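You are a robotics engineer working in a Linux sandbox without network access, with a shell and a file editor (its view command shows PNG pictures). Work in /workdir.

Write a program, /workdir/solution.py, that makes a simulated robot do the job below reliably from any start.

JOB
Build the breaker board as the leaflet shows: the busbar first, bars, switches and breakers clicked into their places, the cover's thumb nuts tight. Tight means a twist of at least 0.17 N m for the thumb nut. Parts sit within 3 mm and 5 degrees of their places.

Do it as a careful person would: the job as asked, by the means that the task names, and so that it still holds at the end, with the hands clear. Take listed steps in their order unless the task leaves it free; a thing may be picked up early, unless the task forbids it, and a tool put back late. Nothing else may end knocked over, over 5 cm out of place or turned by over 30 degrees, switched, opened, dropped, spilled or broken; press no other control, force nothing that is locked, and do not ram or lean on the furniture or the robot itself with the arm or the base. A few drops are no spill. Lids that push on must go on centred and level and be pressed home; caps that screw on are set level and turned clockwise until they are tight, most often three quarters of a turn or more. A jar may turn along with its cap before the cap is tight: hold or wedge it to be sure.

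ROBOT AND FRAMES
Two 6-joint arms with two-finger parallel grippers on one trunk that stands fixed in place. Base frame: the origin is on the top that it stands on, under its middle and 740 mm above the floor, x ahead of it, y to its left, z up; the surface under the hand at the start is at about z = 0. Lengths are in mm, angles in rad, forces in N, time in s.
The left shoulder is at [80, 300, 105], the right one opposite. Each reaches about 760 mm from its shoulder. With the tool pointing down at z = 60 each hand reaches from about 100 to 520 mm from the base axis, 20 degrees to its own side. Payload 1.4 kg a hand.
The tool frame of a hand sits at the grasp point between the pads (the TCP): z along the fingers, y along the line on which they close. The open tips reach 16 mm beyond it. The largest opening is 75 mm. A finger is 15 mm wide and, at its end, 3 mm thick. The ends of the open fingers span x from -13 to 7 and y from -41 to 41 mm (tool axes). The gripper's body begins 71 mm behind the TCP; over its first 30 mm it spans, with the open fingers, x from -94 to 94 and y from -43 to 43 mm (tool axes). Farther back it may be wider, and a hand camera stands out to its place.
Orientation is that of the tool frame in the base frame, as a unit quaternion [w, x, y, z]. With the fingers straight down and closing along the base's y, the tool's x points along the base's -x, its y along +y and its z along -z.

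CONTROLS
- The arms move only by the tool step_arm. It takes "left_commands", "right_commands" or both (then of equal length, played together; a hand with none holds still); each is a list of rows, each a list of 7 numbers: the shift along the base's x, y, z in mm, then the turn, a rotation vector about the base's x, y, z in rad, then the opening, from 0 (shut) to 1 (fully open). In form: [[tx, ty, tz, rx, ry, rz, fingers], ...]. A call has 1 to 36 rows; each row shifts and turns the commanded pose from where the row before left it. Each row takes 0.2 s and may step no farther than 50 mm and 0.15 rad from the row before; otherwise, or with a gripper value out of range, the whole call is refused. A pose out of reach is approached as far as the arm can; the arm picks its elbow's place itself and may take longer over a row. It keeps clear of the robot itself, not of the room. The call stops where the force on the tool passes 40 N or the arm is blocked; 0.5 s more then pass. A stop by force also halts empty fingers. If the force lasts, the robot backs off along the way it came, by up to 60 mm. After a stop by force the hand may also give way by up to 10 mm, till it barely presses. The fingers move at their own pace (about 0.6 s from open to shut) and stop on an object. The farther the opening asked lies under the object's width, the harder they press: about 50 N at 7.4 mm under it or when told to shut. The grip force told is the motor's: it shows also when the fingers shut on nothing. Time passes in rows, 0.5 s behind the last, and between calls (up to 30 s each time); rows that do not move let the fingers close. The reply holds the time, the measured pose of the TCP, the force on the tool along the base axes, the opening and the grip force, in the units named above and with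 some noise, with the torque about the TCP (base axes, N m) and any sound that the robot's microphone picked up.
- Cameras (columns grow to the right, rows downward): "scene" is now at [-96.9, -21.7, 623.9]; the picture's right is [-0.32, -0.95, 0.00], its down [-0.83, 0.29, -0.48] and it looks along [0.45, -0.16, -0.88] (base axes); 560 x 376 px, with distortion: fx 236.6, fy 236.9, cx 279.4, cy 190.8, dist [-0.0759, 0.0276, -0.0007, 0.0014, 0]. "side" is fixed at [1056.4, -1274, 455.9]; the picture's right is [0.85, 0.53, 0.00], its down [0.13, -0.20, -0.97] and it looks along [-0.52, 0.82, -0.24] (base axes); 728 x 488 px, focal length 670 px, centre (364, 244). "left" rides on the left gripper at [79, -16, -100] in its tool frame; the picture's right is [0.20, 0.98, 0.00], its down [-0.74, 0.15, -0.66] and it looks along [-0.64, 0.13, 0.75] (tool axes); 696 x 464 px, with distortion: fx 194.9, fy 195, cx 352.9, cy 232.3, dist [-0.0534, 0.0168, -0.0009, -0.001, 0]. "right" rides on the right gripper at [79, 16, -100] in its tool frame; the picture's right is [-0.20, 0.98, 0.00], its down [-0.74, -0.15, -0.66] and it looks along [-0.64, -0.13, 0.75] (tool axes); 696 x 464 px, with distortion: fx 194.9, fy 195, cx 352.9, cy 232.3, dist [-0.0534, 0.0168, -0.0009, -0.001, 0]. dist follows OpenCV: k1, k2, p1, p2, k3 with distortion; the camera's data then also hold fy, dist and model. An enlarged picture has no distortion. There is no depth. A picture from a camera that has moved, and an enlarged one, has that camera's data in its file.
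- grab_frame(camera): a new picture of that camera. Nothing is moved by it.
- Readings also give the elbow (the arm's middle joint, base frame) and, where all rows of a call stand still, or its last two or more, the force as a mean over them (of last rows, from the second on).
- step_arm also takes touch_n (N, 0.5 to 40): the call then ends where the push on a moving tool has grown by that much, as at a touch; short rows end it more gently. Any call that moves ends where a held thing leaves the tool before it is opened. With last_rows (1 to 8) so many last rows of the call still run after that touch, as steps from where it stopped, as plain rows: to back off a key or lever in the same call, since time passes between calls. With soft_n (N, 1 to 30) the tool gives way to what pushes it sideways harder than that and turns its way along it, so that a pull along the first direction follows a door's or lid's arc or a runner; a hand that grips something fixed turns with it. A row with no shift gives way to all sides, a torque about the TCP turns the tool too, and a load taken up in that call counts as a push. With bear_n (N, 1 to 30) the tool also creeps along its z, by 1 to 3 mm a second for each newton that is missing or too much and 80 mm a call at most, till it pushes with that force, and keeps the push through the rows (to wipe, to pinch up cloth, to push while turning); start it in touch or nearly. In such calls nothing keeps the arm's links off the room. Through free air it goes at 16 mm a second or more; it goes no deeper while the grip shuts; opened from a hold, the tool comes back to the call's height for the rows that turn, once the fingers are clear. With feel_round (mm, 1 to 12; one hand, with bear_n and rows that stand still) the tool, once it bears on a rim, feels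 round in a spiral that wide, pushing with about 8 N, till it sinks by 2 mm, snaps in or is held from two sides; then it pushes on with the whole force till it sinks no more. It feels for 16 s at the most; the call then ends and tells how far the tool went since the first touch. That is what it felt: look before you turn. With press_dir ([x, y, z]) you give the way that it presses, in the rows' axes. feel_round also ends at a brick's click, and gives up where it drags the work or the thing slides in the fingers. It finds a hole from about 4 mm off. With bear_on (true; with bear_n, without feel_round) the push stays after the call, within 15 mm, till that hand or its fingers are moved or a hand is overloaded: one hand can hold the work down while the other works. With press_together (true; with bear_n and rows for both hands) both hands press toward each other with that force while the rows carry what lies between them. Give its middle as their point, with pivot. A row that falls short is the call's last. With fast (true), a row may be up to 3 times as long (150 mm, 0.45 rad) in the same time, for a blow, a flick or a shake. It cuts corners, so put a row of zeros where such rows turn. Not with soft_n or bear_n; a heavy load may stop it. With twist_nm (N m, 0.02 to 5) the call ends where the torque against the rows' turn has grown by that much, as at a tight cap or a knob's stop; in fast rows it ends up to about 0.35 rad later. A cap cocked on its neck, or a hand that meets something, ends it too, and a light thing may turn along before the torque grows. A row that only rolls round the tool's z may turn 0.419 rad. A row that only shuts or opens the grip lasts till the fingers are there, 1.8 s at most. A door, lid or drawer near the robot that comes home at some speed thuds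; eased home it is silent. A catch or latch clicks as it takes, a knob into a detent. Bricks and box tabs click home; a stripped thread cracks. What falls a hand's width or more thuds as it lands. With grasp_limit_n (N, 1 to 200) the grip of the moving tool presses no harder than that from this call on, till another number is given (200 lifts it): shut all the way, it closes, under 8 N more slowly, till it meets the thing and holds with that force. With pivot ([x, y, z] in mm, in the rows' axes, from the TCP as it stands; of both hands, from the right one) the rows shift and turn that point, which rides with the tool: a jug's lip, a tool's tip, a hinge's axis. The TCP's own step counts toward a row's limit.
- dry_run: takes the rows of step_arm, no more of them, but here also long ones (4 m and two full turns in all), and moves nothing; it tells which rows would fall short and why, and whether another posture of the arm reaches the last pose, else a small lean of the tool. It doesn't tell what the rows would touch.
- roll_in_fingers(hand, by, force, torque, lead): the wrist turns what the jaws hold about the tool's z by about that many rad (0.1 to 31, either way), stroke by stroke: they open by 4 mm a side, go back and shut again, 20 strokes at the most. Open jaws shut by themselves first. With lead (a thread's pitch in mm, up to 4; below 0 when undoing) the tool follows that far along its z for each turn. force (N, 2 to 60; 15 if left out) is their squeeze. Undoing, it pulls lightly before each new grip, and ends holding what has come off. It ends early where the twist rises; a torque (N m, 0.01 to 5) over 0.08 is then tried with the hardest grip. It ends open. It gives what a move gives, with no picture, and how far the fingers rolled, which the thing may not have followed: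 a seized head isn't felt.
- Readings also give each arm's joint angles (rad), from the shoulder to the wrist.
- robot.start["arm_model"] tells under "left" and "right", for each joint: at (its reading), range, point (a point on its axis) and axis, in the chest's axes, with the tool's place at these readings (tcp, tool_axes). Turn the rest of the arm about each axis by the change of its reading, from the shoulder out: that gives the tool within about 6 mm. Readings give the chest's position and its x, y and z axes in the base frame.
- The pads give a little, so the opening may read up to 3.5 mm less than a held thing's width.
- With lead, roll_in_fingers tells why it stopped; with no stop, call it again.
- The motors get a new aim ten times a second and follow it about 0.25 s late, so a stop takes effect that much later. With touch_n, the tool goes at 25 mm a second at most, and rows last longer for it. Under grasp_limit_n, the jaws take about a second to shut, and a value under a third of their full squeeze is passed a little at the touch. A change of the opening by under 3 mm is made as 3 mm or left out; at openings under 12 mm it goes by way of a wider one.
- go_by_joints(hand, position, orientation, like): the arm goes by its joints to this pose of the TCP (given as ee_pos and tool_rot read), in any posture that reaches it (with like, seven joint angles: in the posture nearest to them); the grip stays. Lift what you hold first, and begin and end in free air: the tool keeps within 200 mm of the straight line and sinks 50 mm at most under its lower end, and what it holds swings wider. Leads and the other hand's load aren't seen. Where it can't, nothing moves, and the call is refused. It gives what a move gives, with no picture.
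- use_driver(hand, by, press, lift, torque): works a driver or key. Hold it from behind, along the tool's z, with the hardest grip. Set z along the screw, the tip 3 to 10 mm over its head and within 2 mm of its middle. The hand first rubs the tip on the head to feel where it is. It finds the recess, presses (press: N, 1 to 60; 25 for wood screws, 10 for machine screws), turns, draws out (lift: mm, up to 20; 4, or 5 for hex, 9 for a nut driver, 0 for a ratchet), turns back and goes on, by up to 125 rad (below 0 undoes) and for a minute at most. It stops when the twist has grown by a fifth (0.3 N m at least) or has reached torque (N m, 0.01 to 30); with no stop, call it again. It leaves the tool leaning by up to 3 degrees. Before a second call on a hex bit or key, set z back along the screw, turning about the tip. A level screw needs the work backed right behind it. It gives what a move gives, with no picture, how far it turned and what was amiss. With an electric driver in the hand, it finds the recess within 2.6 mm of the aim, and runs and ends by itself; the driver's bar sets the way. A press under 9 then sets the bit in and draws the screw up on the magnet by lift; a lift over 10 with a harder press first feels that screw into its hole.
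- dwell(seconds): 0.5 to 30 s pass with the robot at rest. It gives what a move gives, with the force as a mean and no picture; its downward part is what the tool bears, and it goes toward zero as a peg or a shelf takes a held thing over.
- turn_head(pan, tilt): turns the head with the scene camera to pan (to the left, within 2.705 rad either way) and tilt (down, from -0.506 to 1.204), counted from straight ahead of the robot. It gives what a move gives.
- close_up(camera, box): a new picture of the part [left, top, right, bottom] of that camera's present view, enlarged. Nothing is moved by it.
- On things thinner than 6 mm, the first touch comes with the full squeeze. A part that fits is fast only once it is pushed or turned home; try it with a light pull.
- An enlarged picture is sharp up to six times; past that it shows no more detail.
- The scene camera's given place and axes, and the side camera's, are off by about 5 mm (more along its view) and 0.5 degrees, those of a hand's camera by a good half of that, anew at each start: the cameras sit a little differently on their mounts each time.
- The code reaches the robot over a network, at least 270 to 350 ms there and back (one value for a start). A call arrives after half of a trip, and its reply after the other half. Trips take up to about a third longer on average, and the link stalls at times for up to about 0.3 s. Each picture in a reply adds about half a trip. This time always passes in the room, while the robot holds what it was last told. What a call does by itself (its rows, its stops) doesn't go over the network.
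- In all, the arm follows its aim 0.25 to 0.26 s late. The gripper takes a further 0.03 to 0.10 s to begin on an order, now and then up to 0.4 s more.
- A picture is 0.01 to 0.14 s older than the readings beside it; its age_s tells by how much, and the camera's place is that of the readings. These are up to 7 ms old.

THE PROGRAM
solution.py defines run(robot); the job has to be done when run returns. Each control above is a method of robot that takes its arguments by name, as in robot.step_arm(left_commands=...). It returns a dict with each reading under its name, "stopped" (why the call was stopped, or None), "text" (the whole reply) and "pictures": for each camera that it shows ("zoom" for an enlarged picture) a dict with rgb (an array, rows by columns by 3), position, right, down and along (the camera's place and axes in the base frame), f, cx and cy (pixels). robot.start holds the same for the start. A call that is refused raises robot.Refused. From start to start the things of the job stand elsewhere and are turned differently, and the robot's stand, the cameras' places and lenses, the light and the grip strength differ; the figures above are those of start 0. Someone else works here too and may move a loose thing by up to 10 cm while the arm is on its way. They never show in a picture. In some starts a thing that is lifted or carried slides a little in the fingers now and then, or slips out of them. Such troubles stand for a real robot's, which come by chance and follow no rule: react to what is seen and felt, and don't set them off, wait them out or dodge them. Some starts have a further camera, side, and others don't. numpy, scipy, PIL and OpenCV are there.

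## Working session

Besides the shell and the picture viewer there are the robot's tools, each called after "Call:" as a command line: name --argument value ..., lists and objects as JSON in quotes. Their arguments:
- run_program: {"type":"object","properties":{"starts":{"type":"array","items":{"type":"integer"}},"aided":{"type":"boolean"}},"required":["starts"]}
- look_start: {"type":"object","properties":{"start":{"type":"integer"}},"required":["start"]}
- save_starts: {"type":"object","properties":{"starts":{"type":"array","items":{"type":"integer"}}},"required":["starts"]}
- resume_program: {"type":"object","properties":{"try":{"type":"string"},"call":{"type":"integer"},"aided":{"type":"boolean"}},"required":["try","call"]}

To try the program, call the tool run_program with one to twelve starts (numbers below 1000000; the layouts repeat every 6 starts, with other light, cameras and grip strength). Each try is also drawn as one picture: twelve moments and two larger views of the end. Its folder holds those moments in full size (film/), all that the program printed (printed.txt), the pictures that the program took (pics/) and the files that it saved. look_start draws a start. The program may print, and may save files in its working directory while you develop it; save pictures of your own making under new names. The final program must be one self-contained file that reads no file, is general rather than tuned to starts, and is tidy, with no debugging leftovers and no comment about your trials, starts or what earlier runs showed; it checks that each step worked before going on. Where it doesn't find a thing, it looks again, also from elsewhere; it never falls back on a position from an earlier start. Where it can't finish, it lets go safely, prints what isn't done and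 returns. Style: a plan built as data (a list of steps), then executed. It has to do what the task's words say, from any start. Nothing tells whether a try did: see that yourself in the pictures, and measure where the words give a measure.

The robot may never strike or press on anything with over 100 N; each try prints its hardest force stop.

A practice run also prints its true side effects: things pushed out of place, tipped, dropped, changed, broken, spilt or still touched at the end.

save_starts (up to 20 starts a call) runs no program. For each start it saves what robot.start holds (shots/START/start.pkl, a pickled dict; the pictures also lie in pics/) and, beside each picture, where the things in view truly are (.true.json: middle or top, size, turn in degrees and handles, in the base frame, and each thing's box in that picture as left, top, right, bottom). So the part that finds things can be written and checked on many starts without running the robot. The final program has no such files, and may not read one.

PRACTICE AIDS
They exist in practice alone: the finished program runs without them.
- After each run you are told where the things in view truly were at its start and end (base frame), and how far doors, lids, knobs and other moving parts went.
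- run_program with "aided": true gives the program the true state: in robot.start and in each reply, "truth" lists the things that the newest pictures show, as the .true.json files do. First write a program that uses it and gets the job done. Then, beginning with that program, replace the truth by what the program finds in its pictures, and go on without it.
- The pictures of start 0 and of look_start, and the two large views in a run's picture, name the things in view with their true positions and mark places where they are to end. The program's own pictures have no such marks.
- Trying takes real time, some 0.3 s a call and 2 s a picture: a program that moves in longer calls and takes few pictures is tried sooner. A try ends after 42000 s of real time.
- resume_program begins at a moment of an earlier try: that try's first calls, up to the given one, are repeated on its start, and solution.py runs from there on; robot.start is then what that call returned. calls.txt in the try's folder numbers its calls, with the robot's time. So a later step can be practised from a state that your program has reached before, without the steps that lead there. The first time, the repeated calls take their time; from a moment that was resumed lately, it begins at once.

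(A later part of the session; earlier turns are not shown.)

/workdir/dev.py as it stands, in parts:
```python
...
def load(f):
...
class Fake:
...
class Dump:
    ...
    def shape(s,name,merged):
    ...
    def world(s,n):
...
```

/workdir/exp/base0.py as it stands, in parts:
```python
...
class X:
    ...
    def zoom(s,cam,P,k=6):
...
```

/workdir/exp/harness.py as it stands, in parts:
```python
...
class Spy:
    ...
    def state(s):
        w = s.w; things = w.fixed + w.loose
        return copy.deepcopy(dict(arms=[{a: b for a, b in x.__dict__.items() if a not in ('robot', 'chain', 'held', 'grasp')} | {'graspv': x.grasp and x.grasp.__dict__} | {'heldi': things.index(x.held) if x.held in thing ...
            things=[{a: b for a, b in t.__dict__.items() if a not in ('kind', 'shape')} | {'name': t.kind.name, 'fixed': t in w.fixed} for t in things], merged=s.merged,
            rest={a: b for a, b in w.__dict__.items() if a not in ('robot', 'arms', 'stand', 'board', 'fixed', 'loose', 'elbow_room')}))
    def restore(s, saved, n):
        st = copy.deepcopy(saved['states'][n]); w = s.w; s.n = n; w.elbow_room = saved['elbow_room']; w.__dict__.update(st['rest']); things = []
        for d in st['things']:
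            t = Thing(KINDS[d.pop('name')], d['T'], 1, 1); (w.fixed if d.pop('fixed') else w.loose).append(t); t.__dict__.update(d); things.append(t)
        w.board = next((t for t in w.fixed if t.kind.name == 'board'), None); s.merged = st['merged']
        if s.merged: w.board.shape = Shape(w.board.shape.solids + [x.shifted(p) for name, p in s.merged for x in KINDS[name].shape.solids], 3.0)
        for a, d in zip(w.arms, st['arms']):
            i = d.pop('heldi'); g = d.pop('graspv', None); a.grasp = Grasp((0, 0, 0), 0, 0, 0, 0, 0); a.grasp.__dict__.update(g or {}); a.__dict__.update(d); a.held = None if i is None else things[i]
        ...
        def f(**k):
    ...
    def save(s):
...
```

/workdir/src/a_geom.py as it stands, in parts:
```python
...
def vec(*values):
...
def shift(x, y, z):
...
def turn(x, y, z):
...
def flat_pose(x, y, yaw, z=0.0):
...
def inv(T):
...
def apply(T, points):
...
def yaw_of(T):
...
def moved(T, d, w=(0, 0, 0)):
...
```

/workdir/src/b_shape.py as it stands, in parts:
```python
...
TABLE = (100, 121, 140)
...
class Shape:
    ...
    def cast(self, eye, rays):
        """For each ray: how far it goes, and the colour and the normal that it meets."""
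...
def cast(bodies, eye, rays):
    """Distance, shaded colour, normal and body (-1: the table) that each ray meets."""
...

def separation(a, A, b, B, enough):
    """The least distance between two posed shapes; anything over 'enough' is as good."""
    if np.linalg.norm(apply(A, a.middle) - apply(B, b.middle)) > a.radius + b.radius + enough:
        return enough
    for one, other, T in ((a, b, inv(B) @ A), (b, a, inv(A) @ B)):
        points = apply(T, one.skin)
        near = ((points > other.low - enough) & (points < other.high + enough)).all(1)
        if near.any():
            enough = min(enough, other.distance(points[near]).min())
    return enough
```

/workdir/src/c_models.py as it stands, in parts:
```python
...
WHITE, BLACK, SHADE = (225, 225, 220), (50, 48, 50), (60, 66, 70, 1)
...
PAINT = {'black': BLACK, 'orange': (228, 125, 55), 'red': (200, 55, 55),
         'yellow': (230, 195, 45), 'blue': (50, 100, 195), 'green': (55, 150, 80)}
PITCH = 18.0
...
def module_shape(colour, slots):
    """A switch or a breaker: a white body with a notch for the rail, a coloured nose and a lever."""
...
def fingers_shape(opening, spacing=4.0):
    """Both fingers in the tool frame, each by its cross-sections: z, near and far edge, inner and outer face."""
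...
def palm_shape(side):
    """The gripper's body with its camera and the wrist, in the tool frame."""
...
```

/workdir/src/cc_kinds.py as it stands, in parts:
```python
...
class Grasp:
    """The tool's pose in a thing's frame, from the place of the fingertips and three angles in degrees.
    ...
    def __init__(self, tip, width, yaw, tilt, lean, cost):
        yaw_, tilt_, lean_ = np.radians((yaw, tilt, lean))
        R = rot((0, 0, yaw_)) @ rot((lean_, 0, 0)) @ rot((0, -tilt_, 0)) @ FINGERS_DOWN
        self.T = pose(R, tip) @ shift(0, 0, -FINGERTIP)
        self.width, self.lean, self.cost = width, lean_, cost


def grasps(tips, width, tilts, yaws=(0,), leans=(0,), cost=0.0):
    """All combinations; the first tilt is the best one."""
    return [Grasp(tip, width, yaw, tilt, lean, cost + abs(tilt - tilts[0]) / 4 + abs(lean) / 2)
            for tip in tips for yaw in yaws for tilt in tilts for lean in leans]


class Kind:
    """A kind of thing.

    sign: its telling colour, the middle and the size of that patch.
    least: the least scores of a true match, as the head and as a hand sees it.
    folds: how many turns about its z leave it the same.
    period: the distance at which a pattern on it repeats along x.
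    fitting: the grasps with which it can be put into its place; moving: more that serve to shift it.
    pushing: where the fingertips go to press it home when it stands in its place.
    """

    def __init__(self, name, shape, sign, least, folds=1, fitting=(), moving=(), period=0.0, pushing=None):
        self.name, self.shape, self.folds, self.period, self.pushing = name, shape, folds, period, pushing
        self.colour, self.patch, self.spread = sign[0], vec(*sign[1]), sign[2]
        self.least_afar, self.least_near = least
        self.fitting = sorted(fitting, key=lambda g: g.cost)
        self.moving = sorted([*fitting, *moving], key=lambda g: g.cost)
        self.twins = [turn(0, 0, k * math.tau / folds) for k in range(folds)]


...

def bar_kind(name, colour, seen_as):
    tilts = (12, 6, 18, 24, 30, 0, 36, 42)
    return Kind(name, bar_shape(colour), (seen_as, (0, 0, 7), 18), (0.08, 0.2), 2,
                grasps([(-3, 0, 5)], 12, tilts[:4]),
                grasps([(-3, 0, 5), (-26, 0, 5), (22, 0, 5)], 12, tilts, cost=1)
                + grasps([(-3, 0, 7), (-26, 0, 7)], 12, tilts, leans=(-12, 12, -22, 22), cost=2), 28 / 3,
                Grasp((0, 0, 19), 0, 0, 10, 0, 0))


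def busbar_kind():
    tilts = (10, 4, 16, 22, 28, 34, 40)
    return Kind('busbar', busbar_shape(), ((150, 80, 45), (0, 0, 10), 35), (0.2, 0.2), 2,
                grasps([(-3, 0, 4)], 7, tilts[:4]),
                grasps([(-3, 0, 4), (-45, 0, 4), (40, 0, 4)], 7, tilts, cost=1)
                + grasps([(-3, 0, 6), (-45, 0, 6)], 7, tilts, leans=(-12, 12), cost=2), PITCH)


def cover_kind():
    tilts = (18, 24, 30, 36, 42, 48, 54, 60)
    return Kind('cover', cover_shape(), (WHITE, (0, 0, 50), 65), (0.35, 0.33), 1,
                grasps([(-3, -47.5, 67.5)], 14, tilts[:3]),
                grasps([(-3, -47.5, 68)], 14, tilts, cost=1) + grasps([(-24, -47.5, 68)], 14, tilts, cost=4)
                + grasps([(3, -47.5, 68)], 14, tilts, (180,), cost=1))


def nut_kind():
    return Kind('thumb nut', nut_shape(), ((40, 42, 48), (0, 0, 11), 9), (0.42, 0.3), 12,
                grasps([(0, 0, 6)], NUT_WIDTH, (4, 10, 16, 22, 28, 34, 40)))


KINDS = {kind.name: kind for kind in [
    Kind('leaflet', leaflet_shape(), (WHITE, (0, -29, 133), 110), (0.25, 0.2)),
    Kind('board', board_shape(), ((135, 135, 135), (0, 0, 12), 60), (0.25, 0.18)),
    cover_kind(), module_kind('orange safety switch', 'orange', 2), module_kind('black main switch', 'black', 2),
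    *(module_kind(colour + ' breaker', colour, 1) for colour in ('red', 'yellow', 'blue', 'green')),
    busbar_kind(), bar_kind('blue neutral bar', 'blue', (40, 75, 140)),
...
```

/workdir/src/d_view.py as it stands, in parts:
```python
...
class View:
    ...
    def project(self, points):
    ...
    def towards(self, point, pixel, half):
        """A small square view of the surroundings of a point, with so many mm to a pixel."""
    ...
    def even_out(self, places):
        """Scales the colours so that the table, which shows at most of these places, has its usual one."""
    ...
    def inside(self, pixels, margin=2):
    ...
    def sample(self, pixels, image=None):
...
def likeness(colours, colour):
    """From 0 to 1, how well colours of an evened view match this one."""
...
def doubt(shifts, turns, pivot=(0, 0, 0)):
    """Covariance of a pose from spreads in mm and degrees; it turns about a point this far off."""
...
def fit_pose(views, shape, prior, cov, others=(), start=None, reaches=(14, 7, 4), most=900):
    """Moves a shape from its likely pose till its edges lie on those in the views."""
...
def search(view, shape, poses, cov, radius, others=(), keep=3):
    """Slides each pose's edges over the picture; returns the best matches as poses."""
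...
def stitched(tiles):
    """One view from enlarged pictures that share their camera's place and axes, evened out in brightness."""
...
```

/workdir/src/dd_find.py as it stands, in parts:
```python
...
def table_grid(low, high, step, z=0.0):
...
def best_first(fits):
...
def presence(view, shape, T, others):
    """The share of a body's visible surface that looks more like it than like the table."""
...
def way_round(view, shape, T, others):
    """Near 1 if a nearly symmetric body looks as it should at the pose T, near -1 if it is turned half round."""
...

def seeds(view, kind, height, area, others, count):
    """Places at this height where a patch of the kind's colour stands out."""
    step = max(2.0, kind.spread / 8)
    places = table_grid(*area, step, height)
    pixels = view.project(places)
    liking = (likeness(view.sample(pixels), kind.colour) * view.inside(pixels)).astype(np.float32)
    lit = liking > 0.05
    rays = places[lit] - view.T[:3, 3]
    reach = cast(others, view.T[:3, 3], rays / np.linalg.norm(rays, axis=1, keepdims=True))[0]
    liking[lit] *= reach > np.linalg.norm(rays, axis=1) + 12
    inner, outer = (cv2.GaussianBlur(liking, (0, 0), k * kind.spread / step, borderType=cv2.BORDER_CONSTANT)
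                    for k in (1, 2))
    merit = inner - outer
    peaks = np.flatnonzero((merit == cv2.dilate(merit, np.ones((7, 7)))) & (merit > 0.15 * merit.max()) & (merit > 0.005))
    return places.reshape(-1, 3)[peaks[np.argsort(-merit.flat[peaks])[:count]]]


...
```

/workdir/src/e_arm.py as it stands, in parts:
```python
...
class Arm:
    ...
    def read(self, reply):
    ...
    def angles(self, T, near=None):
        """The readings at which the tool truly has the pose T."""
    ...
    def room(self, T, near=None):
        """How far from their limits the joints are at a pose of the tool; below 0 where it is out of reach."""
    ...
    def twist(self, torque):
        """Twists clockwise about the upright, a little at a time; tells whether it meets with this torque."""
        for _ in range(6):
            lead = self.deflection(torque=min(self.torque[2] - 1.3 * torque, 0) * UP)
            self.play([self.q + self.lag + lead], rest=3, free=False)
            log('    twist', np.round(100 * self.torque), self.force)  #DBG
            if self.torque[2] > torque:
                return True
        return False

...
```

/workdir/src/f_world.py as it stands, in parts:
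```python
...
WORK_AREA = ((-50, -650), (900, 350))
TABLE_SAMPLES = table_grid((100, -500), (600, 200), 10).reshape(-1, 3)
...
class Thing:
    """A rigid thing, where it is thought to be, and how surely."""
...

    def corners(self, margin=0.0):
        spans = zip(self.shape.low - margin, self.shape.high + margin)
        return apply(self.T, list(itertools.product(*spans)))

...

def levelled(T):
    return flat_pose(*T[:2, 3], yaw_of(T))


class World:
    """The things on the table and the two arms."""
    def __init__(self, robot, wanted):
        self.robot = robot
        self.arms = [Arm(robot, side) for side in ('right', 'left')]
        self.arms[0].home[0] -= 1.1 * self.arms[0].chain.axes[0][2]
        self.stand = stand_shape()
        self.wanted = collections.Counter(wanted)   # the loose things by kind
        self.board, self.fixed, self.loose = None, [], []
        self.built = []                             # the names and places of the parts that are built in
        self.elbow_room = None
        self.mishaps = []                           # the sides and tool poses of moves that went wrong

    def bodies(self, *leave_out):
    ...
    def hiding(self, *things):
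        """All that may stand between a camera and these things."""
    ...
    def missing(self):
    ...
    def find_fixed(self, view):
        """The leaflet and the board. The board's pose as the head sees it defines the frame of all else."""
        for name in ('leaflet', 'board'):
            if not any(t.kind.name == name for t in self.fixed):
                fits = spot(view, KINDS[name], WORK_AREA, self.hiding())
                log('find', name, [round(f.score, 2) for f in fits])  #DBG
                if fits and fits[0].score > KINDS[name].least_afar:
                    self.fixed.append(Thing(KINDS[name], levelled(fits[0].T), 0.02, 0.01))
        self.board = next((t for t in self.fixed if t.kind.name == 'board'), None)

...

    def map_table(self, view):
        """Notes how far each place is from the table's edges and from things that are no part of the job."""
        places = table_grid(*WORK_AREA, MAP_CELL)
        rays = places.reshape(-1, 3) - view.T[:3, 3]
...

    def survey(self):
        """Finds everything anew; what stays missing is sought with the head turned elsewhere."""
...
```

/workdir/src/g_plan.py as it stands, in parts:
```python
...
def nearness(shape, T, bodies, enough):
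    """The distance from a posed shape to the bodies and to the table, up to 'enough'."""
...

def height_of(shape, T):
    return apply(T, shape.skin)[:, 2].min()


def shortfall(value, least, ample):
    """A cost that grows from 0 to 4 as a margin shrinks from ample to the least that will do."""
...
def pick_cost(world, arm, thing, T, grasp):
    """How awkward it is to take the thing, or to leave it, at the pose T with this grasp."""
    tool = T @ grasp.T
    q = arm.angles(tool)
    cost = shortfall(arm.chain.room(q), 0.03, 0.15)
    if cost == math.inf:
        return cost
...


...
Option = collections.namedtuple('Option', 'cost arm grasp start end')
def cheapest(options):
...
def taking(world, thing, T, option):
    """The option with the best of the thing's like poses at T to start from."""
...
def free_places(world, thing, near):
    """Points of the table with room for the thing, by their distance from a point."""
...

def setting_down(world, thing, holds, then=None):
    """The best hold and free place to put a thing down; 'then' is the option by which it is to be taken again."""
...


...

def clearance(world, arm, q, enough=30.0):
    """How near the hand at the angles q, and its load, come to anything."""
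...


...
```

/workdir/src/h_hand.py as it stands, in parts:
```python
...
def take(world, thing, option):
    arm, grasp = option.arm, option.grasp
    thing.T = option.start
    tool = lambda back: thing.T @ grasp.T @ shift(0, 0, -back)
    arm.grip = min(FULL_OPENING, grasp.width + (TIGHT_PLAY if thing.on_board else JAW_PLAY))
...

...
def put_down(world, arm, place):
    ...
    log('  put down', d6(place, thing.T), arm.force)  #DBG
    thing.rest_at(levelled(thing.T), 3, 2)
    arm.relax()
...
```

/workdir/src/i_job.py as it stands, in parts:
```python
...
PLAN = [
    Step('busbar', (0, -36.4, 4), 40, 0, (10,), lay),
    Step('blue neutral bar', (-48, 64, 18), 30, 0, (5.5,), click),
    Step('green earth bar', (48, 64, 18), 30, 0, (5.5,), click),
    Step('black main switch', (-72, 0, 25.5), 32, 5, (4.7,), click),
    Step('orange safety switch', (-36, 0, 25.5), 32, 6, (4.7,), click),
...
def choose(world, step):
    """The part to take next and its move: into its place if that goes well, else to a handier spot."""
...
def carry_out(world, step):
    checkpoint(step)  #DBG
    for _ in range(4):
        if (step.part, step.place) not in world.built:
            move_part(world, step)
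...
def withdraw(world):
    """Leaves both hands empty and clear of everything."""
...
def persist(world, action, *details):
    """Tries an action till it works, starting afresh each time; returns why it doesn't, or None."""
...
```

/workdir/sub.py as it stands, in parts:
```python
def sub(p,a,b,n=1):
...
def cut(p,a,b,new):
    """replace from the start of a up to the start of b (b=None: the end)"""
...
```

Call:
resume_program --try "030_start49" --call 658

```text
start 49: the program ran to its end; ended at 1018 s after 15 calls; force stops 0; side effects: none; picture: runs/034_start49/film.png
truly, at the start (base frame, mm): comb busbar middle [339.0, -476.0, 10.0], turned -59.0 degrees; breaker board cover middle [636.0, -340.0, 41.0], turned -42.0 degrees; blue neutral bar middle [468.0, -399.0, 10.0], turned -45.0 degrees; green earth bar middle [534.0, -513.0, 10.0], turned -39.0 degrees; black main switch middle [251.0, 72.0, 37.0], turned -30.0 degrees; orange safety switch middle [128.0, -158.0, 37.0], turned -37.0 degrees; red breaker middle [36.0, -86.0, 37.0], turned -53.0 degrees; yellow breaker middle [200.0, -57.0, 37.0], turned -27.0 degrees; yellow breaker middle [59.0, 113.0, 37.0], turned -73.0 degrees; blue breaker middle [240.0, -100.0, 37.0], turned -28.0 degrees; blue breaker middle [111.0, -2.0, 37.0], turned -29.0 degrees; green breaker middle [184.0, 124.0, 37.0], turned -67.0 degrees; thumb nut middle [266.0, -270.0, 9.0], turned -37.0 degrees; thumb nut middle [320.0, -323.0, 9.0], turned -39.0 degrees; torch middle [262.0, 375.0, 22.0], turned -25.0 degrees; leaflet middle [648.0, -26.0, 133.0], turned -46.0 degrees
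truly, at the end (base frame, mm): comb busbar middle [349.0, -218.0, 14.0], turned -45.0 degrees; breaker board cover middle [636.0, -340.0, 41.0], turned -42.0 degrees; blue neutral bar middle [386.0, -112.0, 28.0], turned -45.0 degrees; green earth bar middle [454.0, -180.0, 28.0], turned -45.0 degrees; black main switch middle [324.0, -140.0, 62.0], turned -45.0 degrees; orange safety switch middle [349.0, -165.0, 62.0], turned -45.0 degrees; red breaker middle [368.0, -185.0, 62.0], turned -45.0 degrees; yellow breaker middle [381.0, -197.0, 62.0], turned -45.0 degrees; yellow breaker middle [394.0, -210.0, 62.0], turned -45.0 degrees; blue breaker middle [419.0, -235.0, 62.0], turned -45.0 degrees; blue breaker middle [407.0, -223.0, 62.0], turned -45.0 degrees; green breaker middle [192.0, 171.0, 9.0], turned 171.0 degrees; thumb nut middle [266.0, -270.0, 9.0], turned -37.0 degrees; thumb nut middle [320.0, -323.0, 9.0], turned -39.0 degrees; torch middle [262.0, 375.0, 22.0], turned -25.0 degrees; leaflet middle [648.0, -26.0, 133.0], turned -46.0 degrees
calls 673 pics 10 sim 1013s real 23s cpu 2s built 10
```

```bash
cd /workdir && ls runs | tail -5; cat mont.py; python3 - <<'EOF'
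exec(open('/workdir/dev.py').read())
def pano2(run):
    fs=sorted(glob.glob(f'/workdir/runs/{run}*/pics/*zoom.png'),key=lambda f:int(f.split('/')[-1].split('_')[0]))[-9:]; v=stitched([load(f) for f in fs]); return v
ims=[]
v=pano2('032'); v.even_out(TABLE_SAMPLES); im=np.clip(v.rgb,0,255).astype('u1'); print(im.shape); ims.append(cv2.resize(im,None,fx=.4,fy=.4,interpolation=cv2.INTER_AREA))
u=v.project(vec(665,-325,40)).astype(int); ims.append(im[max(0,u[1]-150):u[1]+150,u[0]-150:u[0]+150])
for p in ((665,-325+70,64),(620,-370,30),(639,48,133)): u=v.project(vec(*p)).astype(int); print(v.rgb[u[1],u[0]])
print(seeds(v,KINDS['cover'],50,WORK_AREA,[],10))
for r,p in (('031',(340,197,18)),('033',(204,-138,18)),('034',(192,171,9))):
    v=pano2(r); v.even_out(TABLE_SAMPLES); im=np.clip(v.rgb,0,255).astype('u1'); u=v.project(vec(*p)).astype(int); ims.append(cv2.resize(im[u[1]-100:u[1]+100,u[0]-100:u[0]+100],None,fx=1.5,fy=1.5))
H=max(i.shape[0] for i in ims); pad=lambda i:np.pad(i,((0,H-i.shape[0]),(0,0),(0,0)))
a=np.hstack([pad(i) for i in ims[:2]]); b=np.hstack(ims[2:]); W=max(a.shape[1],b.shape[1]); pw=lambda i:np.pad(i,((0,0),(0,W-i.shape[1]),(0,0)))
Image.fromarray(np.vstack([pw(a),pw(b)])).save('pics/t.png')
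EOF
```

```text
030_start59
031_start57
032_start50
033_start58
034_start49
import sys
from PIL import Image
def mont(files,out,cols=3,scale=1.0):
    ims=[Image.open(f).convert('RGB') if isinstance(f,str) else Image.fromarray(f.clip(0,255).astype("uint8")) for f in files]
    ims=[i.resize((int(i.width*scale),int(i.height*scale)),Image.LANCZOS) for i in ims]
    w=max(i.width for i in ims);h=max(i.height for i in ims)
    m=Image.new('RGB',(w*min(cols,len(ims)),h*((len(ims)+cols-1)//cols)))
    for k,i in enumerate(ims): m.paste(i,(w*(k%cols),h*(k//cols)))
    m.save(out)
if __name__=='__main__':
    mont(sys.argv[4:],sys.argv[1],int(sys.argv[2]),float(sys.argv[3]))
(1078, 1604, 3)
[230.15 239.19 240.74]
[211.59 217.72 216.29]
[190.5  204.23 214.14]
[[  63.75 -536.25   50.  ]
 [ 795.    -32.5    50.  ]
 [ 535.     81.25   50.  ]
 [ 827.5   260.     50.  ]
 [ 600.   -325.     50.  ]
 [ 665.   -381.88   50.  ]
 [ 128.75  333.12   50.  ]
 [ 315.62 -170.62   50.  ]]
```

View /workdir/pics/t.png

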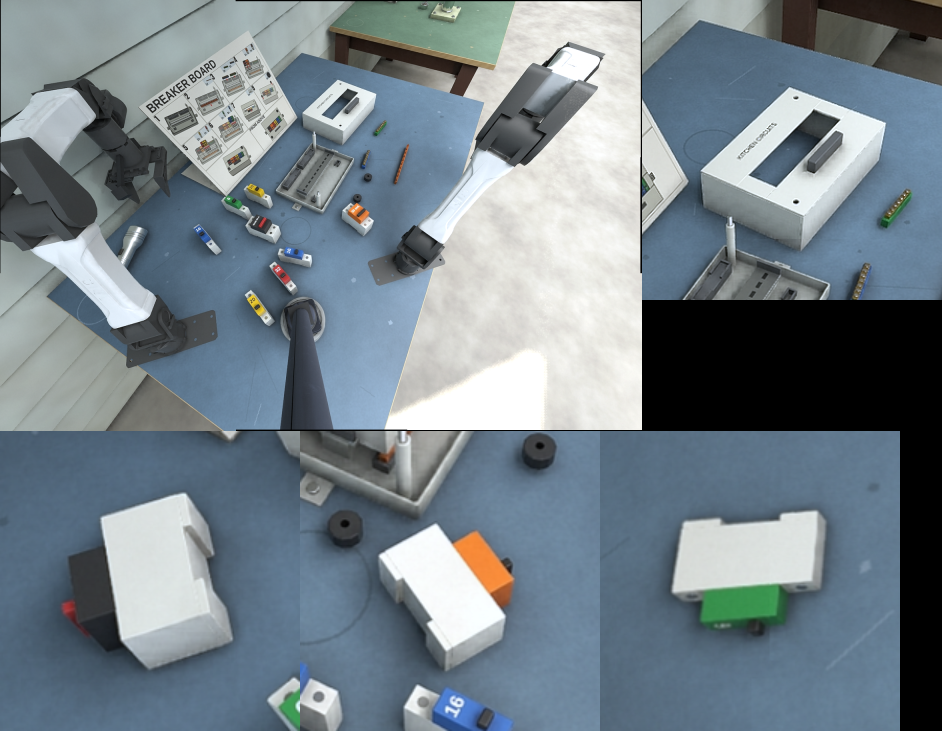

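```bash
cd /workdir && cat > /tmp/a3.py <<'EOF'
exec(open('/workdir/dev.py').read())
w=World(Fake(12),[st.part for st in PLAN]); a=w.arms[0]; a.errors[:]=0
k=KINDS['green breaker']; t=Thing(k,np.eye(4),1,1); sh=a.chain.points[0]
def row(g,rest,r):
    s=''
    for yaw in np.arange(-180,180,15):
        T=flat_pose(sh[0]+r,sh[1],np.radians(yaw))@rest; c=pick_cost(w,a,t,T,g); s+='.' if c==math.inf else str(min(9,int(c)))
    return s
for tilt in (58,50,-50,-56,85,-85):
    g=Grasp((3*np.sign(tilt),0,57),44.8,0,tilt,0,0)
    R=turn(0,np.sign(tilt)*math.pi/2,0); m=apply(R,k.shape.middle); lying=shift(-m[0],-m[1],8.7)@R
    print('tilt',tilt)
    for r in (170,230,300,370,440,500): print(r,row(g,lying,r),row(g,np.eye(4),r) if abs(tilt)<80 else '')
EOF
python3 /tmp/a3.py
```

```text
tilt 58
170 ...3111111123211111113.. ........................
230 ..5111111.......1111115. ........200...002.......
300 ...11111.........11111.. ........000000000.......
370 ...4111...........1114.. .......00000000000......
440 ....11.............11... .......00000000000......
500 ....11.............11... ........000000000.......
tilt 50
170 ........................ .........1.....1........
230 ........................ ........0003..000.......
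300 ........................ .......00000000000......
370 ........................ .......00000000000......
440 ........................ .......00000000000......
500 ........................ ........000000000.......
tilt -50
170 ........02.....40....... ...2003...........3002..
230 .......0000...0000...... ..30002...........20003.
300 .......00000000000...... ...000.............000..
370 ......1000000000001..... ....00.............00...
440 .......00000000000...... ....00.............00...
500 .......00000000000...... ....0...............0...
tilt -56
170 .......201.....102...... ...200.............002..
230 .......0000...0000...... ..2000.............0002.
300 ......0000000000000..... ...000.............000..
370 ......0000000000000..... ....00.............00...
440 .......00000000000...... ....00.............00...
500 .......00000000000...... ....0...............0...
tilt 85
170 ...2000000000000000002.. 
230 ....00000000000000000... 
300 ....00000000000000000... 
370 ....00000000000000000... 
440 ....0000.........0000... 
500 ....13.............31... 
tilt -85
170 .....000000....00000.... 
230 .....000000000000000.... 
300 .....000000000000000.... 
370 .....000000000000000.... 
440 .....000000000000000.... 
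500 ........................ 
```

```bash
cd /workdir && cat > /tmp/e4.py <<'EOF'
from sub import *
f='src/cc_kinds.py'
sub(f,"""        self.width, self.lean, self.cost = width, lean_, cost
""","""        self.width, self.lean, self.cost = width, lean_, cost

    def suits(self, T):
        \"\"\"Whether the hand stays above the table with the thing at the pose T.\"\"\"
        tool = T @ self.T
        return height_of(fingers_shape(round(self.width)), tool) > 0.5 and height_of(palm_shape('right'), tool) > 6
""")
cut(f,"class Kind:","def bar_kind",'''Sign = collections.namedtuple('Sign', 'colour middle size')


class Kind:
    """A kind of thing.

    signs: patches of a telling colour; the first serves when it stands upright, the last when it has fallen over.
    least: the least scores of a true match, as the head and as a hand sees it.
    folds: how many turns about its z leave it the same.
    fitting: the grasps with which it can be put into its place; moving: more that serve to shift it or stand it up.
    falls: the quarter turns about its x and y after which it can lie on the table.
    period: the distance at which a pattern on it repeats along x.
    pushing: where the fingertips go to press it home when it stands in its place.
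    """

    def __init__(self, name, shape, signs, least, folds=1, fitting=(), moving=(), falls=(), period=0.0, pushing=None):
        self.name, self.shape, self.signs, self.folds = name, shape, signs, folds
        self.least_afar, self.least_near = least
        self.period, self.pushing = period, pushing
        self.fitting, self.moving = fitting, [*fitting, *moving]
        self.twins = [turn(0, 0, k * math.tau / folds) for k in range(folds)]
        self.rests = [np.eye(4)]
        for x, y in falls:
            T = turn(x * math.pi / 2, y * math.pi / 2, 0)
            self.rests.append(moved(T, -np.r_[apply(T, shape.middle)[:2], height_of(shape, T)]))

    def levelled(self, T):
        """The pose nearest to T in which it rests on the table."""
        rest = max((rest @ twin for rest in self.rests for twin in self.twins), key=lambda R: R[2, :3] @ T[2, :3])
        frame = T @ inv(rest)
        return flat_pose(*frame[:2, 3], yaw_of(frame)) @ rest


def module_kind(name, colour, slots):
    half, tilts = slots * PITCH / 2 - 0.3, (6, 0, 13, 20, 28, -8, 36, 44)
    top = Sign(PAINT['red'], (0, -8, 71), 9) if colour == 'black' else Sign(PAINT[colour], (0, 0, 60), 14)
    off_neighbour = lambda tilt: max(-1.5, 9.5 - half + 16 * math.tan(math.radians(tilt)))
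    fitting = [Grasp((off_neighbour(tilt), 0, 50), 44.8, 0, tilt, 0, abs(tilt - 4) / 4)
               for tilt in (4, -3, 10, 15, 20, 28) if off_neighbour(tilt) < 5.5]
    moving = grasps([(0, 0, 46)], 2 * half, tilts + (52, -44), (90, -90), cost=1)
    for yaw, way in ((0, 1), (180, -1)):
        moving += grasps([(-1.5 * way, 0, 50)], 44.8, tilts, (yaw,), cost=0.5)
        moving += grasps([(2.5 * way, 0, 55)], 44.8, (58, 62, 75, 88, 100, 112), (yaw,), cost=6)
        moving += grasps([(-2.5 * way, 0, 57)], 44.8, (-53, -47, -70, -82, -94), (yaw,), cost=6)
    return Kind(name, module_shape(colour, slots), [top, Sign(WHITE, (0, 0, 24), 26)], (0.45, 0.2), 1, fitting, moving,
                [(0, 1), (0, -1), (1, 0), (-1, 0)], pushing=Grasp((0, 0, 46), 58, 0, 4, 0, 0))


''')
sub(f,"(seen_as, (0, 0, 7), 18)","[Sign(seen_as, (0, 0, 7), 18)]")
sub(f,"""cost=2), 28 / 3,
                Grasp((0, 0, 19), 0, 0, 10, 0, 0))""","""cost=2),
                period=28 / 3, pushing=Grasp((0, 0, 19), 0, 0, 10, 0, 0))""")
sub(f,"((150, 80, 45), (0, 0, 10), 35)","[Sign((150, 80, 45), (0, 0, 10), 35)]")
sub(f,"cost=2), PITCH)","cost=2), period=PITCH)")
sub(f,"(WHITE, (0, 0, 50), 65), (0.35, 0.33)","[Sign(WHITE, (0, 0, 50), 65)], (0.5, 0.33)")
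sub(f,"((40, 42, 48), (0, 0, 11), 9)","[Sign((40, 42, 48), (0, 0, 11), 9)]")
sub(f,"(WHITE, (0, -29, 133), 110)","[Sign(WHITE, (0, -29, 133), 110)]")
sub(f,"((135, 135, 135), (0, 0, 12), 60)","[Sign((135, 135, 135), (0, 0, 12), 60)]")
sub('src/b_shape.py','''def separation(''','''def height_of(shape, T):
    return apply(T, shape.skin)[:, 2].min()


def separation(''')
f='src/g_plan.py'
sub(f,'''def height_of(shape, T):
    return apply(T, shape.skin)[:, 2].min()


''','')
sub(f,"""    tool = T @ grasp.T
    q = arm.angles(tool)
    cost = shortfall(arm.chain.room(q), 0.03, 0.15)
""","""    tool = T @ grasp.T
    q = arm.angles(tool) if grasp.suits(T) else None
    cost = shortfall(arm.chain.room(q), 0.03, 0.15)
""")
cut(f,"def setting_down(","def clearance(",'''def best_place(world, thing, holds, rest, next_holds, worst):
    """The best hold and free place to put a thing into one of its rests, and to take it again from there."""
    best, tried = Option(math.inf, None, None, None, None), 0
    shoulder = (next_holds or holds)[0].arm.chain.points[0]
    for place in free_places(world, thing, thing.T[:3, 3] * (1, 1, 0)):
        out = place - shoulder
        if not 190 < np.linalg.norm(out[:2]) < 480:
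            continue
        for swing in sorted(np.arange(-6, 7) / 2, key=abs):
            end = flat_pose(*place[:2], math.atan2(out[1], out[0]) + swing) @ rest
            cost = shortfall(nearness(thing.shape, end, world.bodies(thing), 40), 18, 40) + tried / 10
            if cost < math.inf and next_holds:
                cost += min(worst, *(2 * pick_cost(world, o.arm, thing, end, o.grasp) for o in next_holds))
            for hold in holds:
                if cost + hold.cost < best.cost:
                    total = cost + hold.cost + pick_cost(world, hold.arm, thing, end, hold.grasp)
                    best = min(best, hold._replace(cost=total, end=end), key=lambda o: o.cost)
        tried += 1
        if best.cost < holds[0].cost + tried / 10:
            break
    return cheapest([best])


def setting_down(world, thing, holds, then=()):
    """How to put a thing down: upright for the options 'then', or else lying so that it can be stood up next."""
    kind = thing.kind
    for rest in kind.rests:
        usable = sorted((hold for hold in holds if hold.grasp.suits(rest)), key=lambda o: o.cost)[:6]
        if rest is not kind.rests[0]:
            then = [Option(0, arm, grasp, None, None) for arm in world.arms for grasp in kind.moving
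                    if grasp.suits(rest) and grasp.suits(kind.rests[0])]
        move = usable and best_place(world, thing, usable, rest, then, math.inf if thing.upright() else 12)
        if move or thing.upright() and then:
            return move or None


def shifting_move(world, thing, then):
    """A move that brings the thing to where the option 'then' can take it, or a stage nearer to that."""
    holds = [taking(world, thing, thing.T, Option(grasp.cost, arm, grasp, None, None))
             for grasp in thing.kind.moving for arm in world.arms]
    return setting_down(world, thing, list(filter(None, holds)), [then])


''')
f='src/dd_find.py'
cut(f,"def seeds(",None,'''def table_outline(view, area):
    """The convex outline of the largest stretch of the table's colour in an evened view."""
    places = table_grid(*area, 10)
    pixels = view.project(places)
    bare = (likeness(view.sample(pixels), TABLE) > 0.7) & view.inside(pixels)
    _, labels, stats, _ = cv2.connectedComponentsWithStats(cv2.medianBlur(bare.astype(np.uint8), 3))
    return ConvexHull(places[labels == 1 + stats[1:, cv2.CC_STAT_AREA].argmax()][:, :2]).equations


def seeds(view, sign, height, area, others, count):
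    """Places at this height over the table where a patch of the sign's colour stands out."""
    step = max(2.0, sign.size / 8)
    places, outline = table_grid(*area, step, height), table_outline(view, area)
    pixels = view.project(places)
    liking = (likeness(view.sample(pixels), sign.colour) * view.inside(pixels)).astype(np.float32)
    liking *= (places[..., :2] @ outline[:, :2].T + outline[:, 2]).max(2) < sign.size
    lit = liking > 0.05
    rays = places[lit] - view.T[:3, 3]
    reach = cast(others, view.T[:3, 3], rays / np.linalg.norm(rays, axis=1, keepdims=True))[0]
    liking[lit] *= reach > np.linalg.norm(rays, axis=1) + 12
    inner, outer = (cv2.GaussianBlur(liking, (0, 0), k * sign.size / step, borderType=cv2.BORDER_CONSTANT)
                    for k in (1, 2))
    merit = inner - outer
    peaks = np.flatnonzero((merit == cv2.dilate(merit, np.ones((7, 7)))) & (merit > max(0.15 * merit.max(), 0.005)))
    return places.reshape(-1, 3)[peaks[np.argsort(-merit.flat[peaks])[:count]]]


def spot(view, kind, rest, area, others, count=5):
    """The best fit of the kind, in one of its rests, at each likely place of an evened view; the best first."""
    shape, sign, fits = kind.shape, kind.signs[0 if rest is kind.rests[0] else -1], []
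    cov, patch = doubt((30, 30, 0.5), (0.3, 0.3, 8)), apply(rest, sign.middle)
    yaws = np.arange(0, math.tau / (kind.folds if abs(rest[2, 2]) > 0.5 else 1) - 0.1, math.radians(10))
    for seed in seeds(view, sign, patch[2], area, others, count):
        pixel = max(shape.radius / 35, np.linalg.norm(seed - view.T[:3, 3]) / view.focal[0])
        slide = int(max(8, min(1.2 * sign.size / pixel, 24)))
        near = view.towards(seed, pixel, int(1.6 * shape.radius / pixel) + slide + 10)
        poses = [flat_pose(*seed[:2], yaw) @ shift(-patch[0], -patch[1], 0) @ rest for yaw in yaws]
        rough = [fit_pose([near], shape, T, cov, others, reaches=(5, 3), most=300).T
                 for T in search(near, shape, poses, cov, slide, others, 4)]
        polish = lambda T: fit_pose([view], shape, T, cov, others, reaches=(7, 4, 3), most=500)
        fine = best_first(map(polish, rough))
        if fine and kind.folds == 1:
            both = best_first([fine[0], polish(fine[0].T @ turn(0, 0, math.pi))])
            fine = sorted(both, key=lambda f: -f.score - 0.2 * way_round(view, shape, f.T, others))
        for fit in fine[:1]:
            fit = polish(polish(fit.T).T)
            fit.score *= min(1.0, presence(view, shape, fit.T, others) / 0.55)
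            if all(separation(shape, fit.T, *other, 0) > -6 for other in others):
                fits.append(fit)
    return best_first(fits)
''')
f='src/f_world.py'
sub(f,'''def levelled(T):
    return flat_pose(*T[:2, 3], yaw_of(T))


''','')
sub(f,'''    def corners(self''','''    def upright(self):
        return self.T[2, 2] > 0.8

    def corners(self''')
sub(f,"""        self.elbow_room = None
""","""        self.handled = None                         # the kind that was taken last, and so may have fallen
        self.elbow_room = None
""")
cut(f,"        for name in ('leaflet', 'board'):","    def map_table",'''        for kind in (KINDS['leaflet'], KINDS['board']):
            if not any(t.kind is kind for t in self.fixed):
                fits = spot(view, kind, kind.rests[0], WORK_AREA, self.hiding())
                log('find', kind.name, [round(f.score, 2) for f in fits])  #DBG
                if fits and fits[0].score > kind.least_afar:
                    self.fixed.append(Thing(kind, kind.levelled(fits[0].T), 0.02, 0.01))
        self.board = next((t for t in self.fixed if t.kind.name == 'board'), None)

    def find_loose(self, view):
        """First what stands upright, then what may have fallen over."""
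        for fallen, kind in itertools.product((False, True), KINDS.values()):
            while self.missing()[kind.name] and (fallen or kind is not self.handled):
                rests = kind.rests if fallen else kind.rests[:1]
                fits = best_first(f for rest in rests for f in spot(view, kind, rest, WORK_AREA, self.hiding()))
                log('find', kind.name, [(round(f.score, 2), f.T[:2, 3].round().tolist(), f.T[2, :3].round().tolist()) for f in fits[:3]])  #DBG
                if not fits or fits[0].score < kind.least_afar:
                    break
                self.loose.append(Thing(kind, kind.levelled(fits[0].T), 4, 1.5 if kind.folds < 3 else 12))

''')
f='src/h_hand.py'
sub(f,"levelled(thing.T)","thing.kind.levelled(thing.T)",0)
sub(f,"""    thing.T = option.start
""","""    thing.T, world.handled = option.start, thing.kind
""")
f='src/i_job.py'
sub(f,"    for _ in range(4):\n","    for _ in range(6):\n")
f='exp/harness.py'
sub(f,"rest={a: b for a, b in w.__dict__.items() if a not in ('robot',","handled=w.handled and w.handled.name, rest={a: b for a, b in w.__dict__.items() if a not in ('handled', 'robot',")
sub(f,"w.__dict__.update(st['rest']); things = []","w.__dict__.update(st['rest']); things = []; w.handled = KINDS.get(st.get('handled'))")
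sub('/workdir/test_plan.py',"levelled(T)","KINDS[n].levelled(T)")
EOF
python3 /tmp/e4.py; cat >> dev.py <<'EOF'
def pano2(run):
    fs=sorted(glob.glob(f'/workdir/runs/{run}*/pics/*zoom.png'),key=lambda f:int(f.split('/')[-1].split('_')[0]))[-9:]; v=stitched([load(f) for f in fs]); v.even_out(TABLE_SAMPLES); return v
EOF
cat > /tmp/a4.py <<'EOF'
exec(open('/workdir/dev.py').read())
import time
lines=[]
def log(*a): lines.append(a)
for r,name in (('031','black main switch'),('033','orange safety switch'),('034','green breaker'),('032',None)):
    D=Dump(r); w=D.world(max(D.states)); v=pano2(r); w.loose=[]; t0=time.time(); lines.clear(); w.find_fixed(v); w.find_loose(v)
    print(r,dict(w.missing()),f'{time.time()-t0:.0f}s',[l for l in lines if l[1]==(name or 'cover')][-1][1:])
    if name:
        st=[s for s in PLAN if s.part==name][0]
        for i in range(4):
            t0=time.time(); m,t,direct=choose(w,st); G=m.grasp.T
            print('  ',m.arm.side,round(m.cost,1),apply(G,(0,0,16)).round(),G[:3,2].round(2),m.end[:3,3].round(),m.end[2,:3].round(),direct,f'{time.time()-t0:.0f}s')
            if direct: break
            t.T=m.end; t.shifted=True
EOF
python3 /tmp/a4.py
```

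```text
031 {} 37s ('black main switch', [(0.74, [340.0, 165.0], [1.0, 0.0, 0.0]), (0.73, [340.0, 165.0], [1.0, 0.0, 0.0]), (0.31, [602.0, 9.0], [-0.0, -1.0, 0.0])])
   left 11.0 [-2.  0. 55.] [-0.85  0.   -0.53] [ 310. -350.    0.] [0. 0. 1.] False 4s
   right 0.0 [-2.  0. 50.] [ 0.07  0.   -1.  ] [ 355. -103.   26.] [-0.  0.  1.] True 0s
033 {} 38s ('orange safety switch', [(0.84, [191.0, -106.0], [-1.0, -0.0, 0.0]), (0.84, [191.0, -106.0], [-1.0, -0.0, 0.0]), (0.24, [507.0, -18.0], [-0.0, 1.0, -0.0])])
   right 8.9 [ 2.  0. 57.] [ 0.8 -0.  -0.6] [ 250. -320.    0.] [0. 0. 1.] False 1s
   right 0.0 [-2.  0. 50.] [ 0.07  0.   -1.  ] [ 379. -133.   26.] [-0. -0.  1.] True 0s
034 {} 22s ('green breaker', [(0.78, [233.0, 165.0], [1.0, 0.0, -0.0]), (0.78, [233.0, 165.0], [1.0, 0.0, -0.0]), (0.37, [200.0, -487.0], [-0.0, -1.0, -0.0])])
   left 14.3 [-2.  0. 57.] [-0.8  0.  -0.6] [220.  40.   0.] [0. 0. 1.] False 1s
   right 0.4 [ 2.  0. 50.] [ 0.07  0.   -1.  ] [ 438. -246.   25.] [-0. -0.  1.] True 0sTraceback (most recent call last):
  File "/tmp/a4.py", line 6, in <module>
    D=Dump(r); w=D.world(max(D.states)); v=pano2(r); w.loose=[]; t0=time.time(); lines.clear(); w.find_fixed(v); w.find_loose(v)
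                 ~~~~~~~^^^^^^^^^^^^^^^
  File "<string>", line 146, in world
AttributeError: 'NoneType' object has no attribute 'shape' and no __dict__ for setting new attributes
```

```bash
cd /workdir && sed -i 's/w.board.shape=s.shape(.board.,st\[.merged.\])/w.board and setattr(w.board,"shape",s.shape("board",st["merged"]))/' dev.py && cat > exp/rec.py <<'EOF'
RESUMES=[('030_start49',658),('030_start57',193),('030_start58',329),('030_start59',900)]
def main(world):
    withdraw(world); world.survey()
    print(persist(world, carry_out, PLAN[len(world.built)]))
    withdraw(world)
EOF
./mk exp/rec.py; sed -i "s/(('031'.*'green breaker'),('032',None))/(('032',None),)/" /tmp/a4.py; python3 /tmp/a4.py
```

```text
032 {} 31s ('cover', [(0.7, [648.0, -323.0], [-0.0, -0.0, 1.0]), (0.7, [648.0, -323.0], [-0.0, -0.0, 1.0]), (0.41, [766.0, -20.0], [-0.0, -0.0, 1.0])])
```

Call:
resume_program --try "030_start57" --call 193 --aided true

```text
start 57: the program ran to its end; ended at 518 s after 123 calls; force stops 0; side effects: none; picture: runs/035_start57/film.png
truly, at the start (base frame, mm): comb busbar middle [418.0, -408.0, 10.0], turned -59.0 degrees; breaker board cover middle [700.0, -302.0, 41.0], turned -52.0 degrees; blue neutral bar middle [506.0, -327.0, 10.0], turned -72.0 degrees; green earth bar middle [575.0, -491.0, 10.0], turned -14.0 degrees; black main switch middle [353.0, 155.0, 37.0], turned -73.0 degrees; orange safety switch middle [176.0, -94.0, 37.0], turned -67.0 degrees; red breaker middle [133.0, 23.0, 37.0], turned -64.0 degrees; yellow breaker middle [402.0, 74.0, 37.0], turned -40.0 degrees; yellow breaker middle [84.0, -78.0, 37.0], turned -41.0 degrees; blue breaker middle [240.0, 24.0, 37.0], turned -28.0 degrees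; blue breaker middle [120.0, 130.0, 37.0], turned -67.0 degrees; green breaker middle [202.0, 101.0, 37.0], turned -59.0 degrees; thumb nut middle [259.0, -195.0, 9.0], turned -23.0 degrees; thumb nut middle [280.0, -247.0, 9.0], turned -27.0 degrees; torch middle [297.0, 410.0, 22.0], turned -25.0 degrees; leaflet middle [656.0, 61.0, 133.0], turned -46.0 degrees
truly, at the end (base frame, mm): comb busbar middle [385.0, -182.0, 14.0], turned -45.0 degrees; breaker board cover middle [700.0, -302.0, 41.0], turned -52.0 degrees; blue neutral bar middle [421.0, -76.0, 28.0], turned -45.0 degrees; green earth bar middle [489.0, -144.0, 28.0], turned -45.0 degrees; black main switch middle [359.0, -105.0, 62.0], turned -45.0 degrees; orange safety switch middle [176.0, -94.0, 37.0], turned -67.0 degrees; red breaker middle [133.0, 23.0, 37.0], turned -64.0 degrees; yellow breaker middle [402.0, 74.0, 37.0], turned -40.0 degrees; yellow breaker middle [84.0, -78.0, 37.0], turned -41.0 degrees; blue breaker middle [240.0, 24.0, 37.0], turned -28.0 degrees; blue breaker middle [120.0, 130.0, 37.0], turned -67.0 degrees; green breaker middle [202.0, 101.0, 37.0], turned -59.0 degrees; thumb nut middle [259.0, -195.0, 9.0], turned -23.0 degrees; thumb nut middle [280.0, -247.0, 9.0], turned -27.0 degrees; torch middle [297.0, 410.0, 22.0], turned -25.0 degrees; leaflet middle [656.0, 61.0, 133.0], turned -46.0 degrees
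None
calls 316 pics 48 sim 518s real 311s cpu 57s built 4
```

Call:
resume_program --try "030_start49" --call 658 --aided true

```text
start 49: the program ran to its end; ended at 1348 s after 140 calls; force stops 0; side effects: none; picture: runs/036_start49/film.png
truly, at the start (base frame, mm): comb busbar middle [339.0, -476.0, 10.0], turned -59.0 degrees; breaker board cover middle [636.0, -340.0, 41.0], turned -42.0 degrees; blue neutral bar middle [468.0, -399.0, 10.0], turned -45.0 degrees; green earth bar middle [534.0, -513.0, 10.0], turned -39.0 degrees; black main switch middle [251.0, 72.0, 37.0], turned -30.0 degrees; orange safety switch middle [128.0, -158.0, 37.0], turned -37.0 degrees; red breaker middle [36.0, -86.0, 37.0], turned -53.0 degrees; yellow breaker middle [200.0, -57.0, 37.0], turned -27.0 degrees; yellow breaker middle [59.0, 113.0, 37.0], turned -73.0 degrees; blue breaker middle [240.0, -100.0, 37.0], turned -28.0 degrees; blue breaker middle [111.0, -2.0, 37.0], turned -29.0 degrees; green breaker middle [184.0, 124.0, 37.0], turned -67.0 degrees; thumb nut middle [266.0, -270.0, 9.0], turned -37.0 degrees; thumb nut middle [320.0, -323.0, 9.0], turned -39.0 degrees; torch middle [262.0, 375.0, 22.0], turned -25.0 degrees; leaflet middle [648.0, -26.0, 133.0], turned -46.0 degrees
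truly, at the end (base frame, mm): comb busbar middle [349.0, -218.0, 14.0], turned -45.0 degrees; breaker board cover middle [636.0, -340.0, 41.0], turned -42.0 degrees; blue neutral bar middle [386.0, -112.0, 28.0], turned -45.0 degrees; green earth bar middle [454.0, -180.0, 28.0], turned -45.0 degrees; black main switch middle [324.0, -140.0, 62.0], turned -45.0 degrees; orange safety switch middle [349.0, -165.0, 62.0], turned -45.0 degrees; red breaker middle [368.0, -185.0, 62.0], turned -45.0 degrees; yellow breaker middle [381.0, -197.0, 62.0], turned -45.0 degrees; yellow breaker middle [394.0, -210.0, 62.0], turned -45.0 degrees; blue breaker middle [419.0, -235.0, 62.0], turned -45.0 degrees; blue breaker middle [407.0, -223.0, 62.0], turned -45.0 degrees; green breaker middle [192.0, 171.0, 9.0], turned 171.0 degrees; thumb nut middle [266.0, -270.0, 9.0], turned -37.0 degrees; thumb nut middle [320.0, -323.0, 9.0], turned -39.0 degrees; torch middle [262.0, 375.0, 22.0], turned -25.0 degrees
[682] TROUBLE the fingers do not get round the green breaker
[704] TROUBLE the fingers do not get round the green breaker
[728] TROUBLE the fingers do not get round the green breaker
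[750] TROUBLE the fingers do not get round the green breaker
[773] TROUBLE the fingers do not get round the green breaker
[798] TROUBLE the fingers do not get round the green breaker
calls 798 pics 84 sim 1348s real 468s cpu 160s built 10
```

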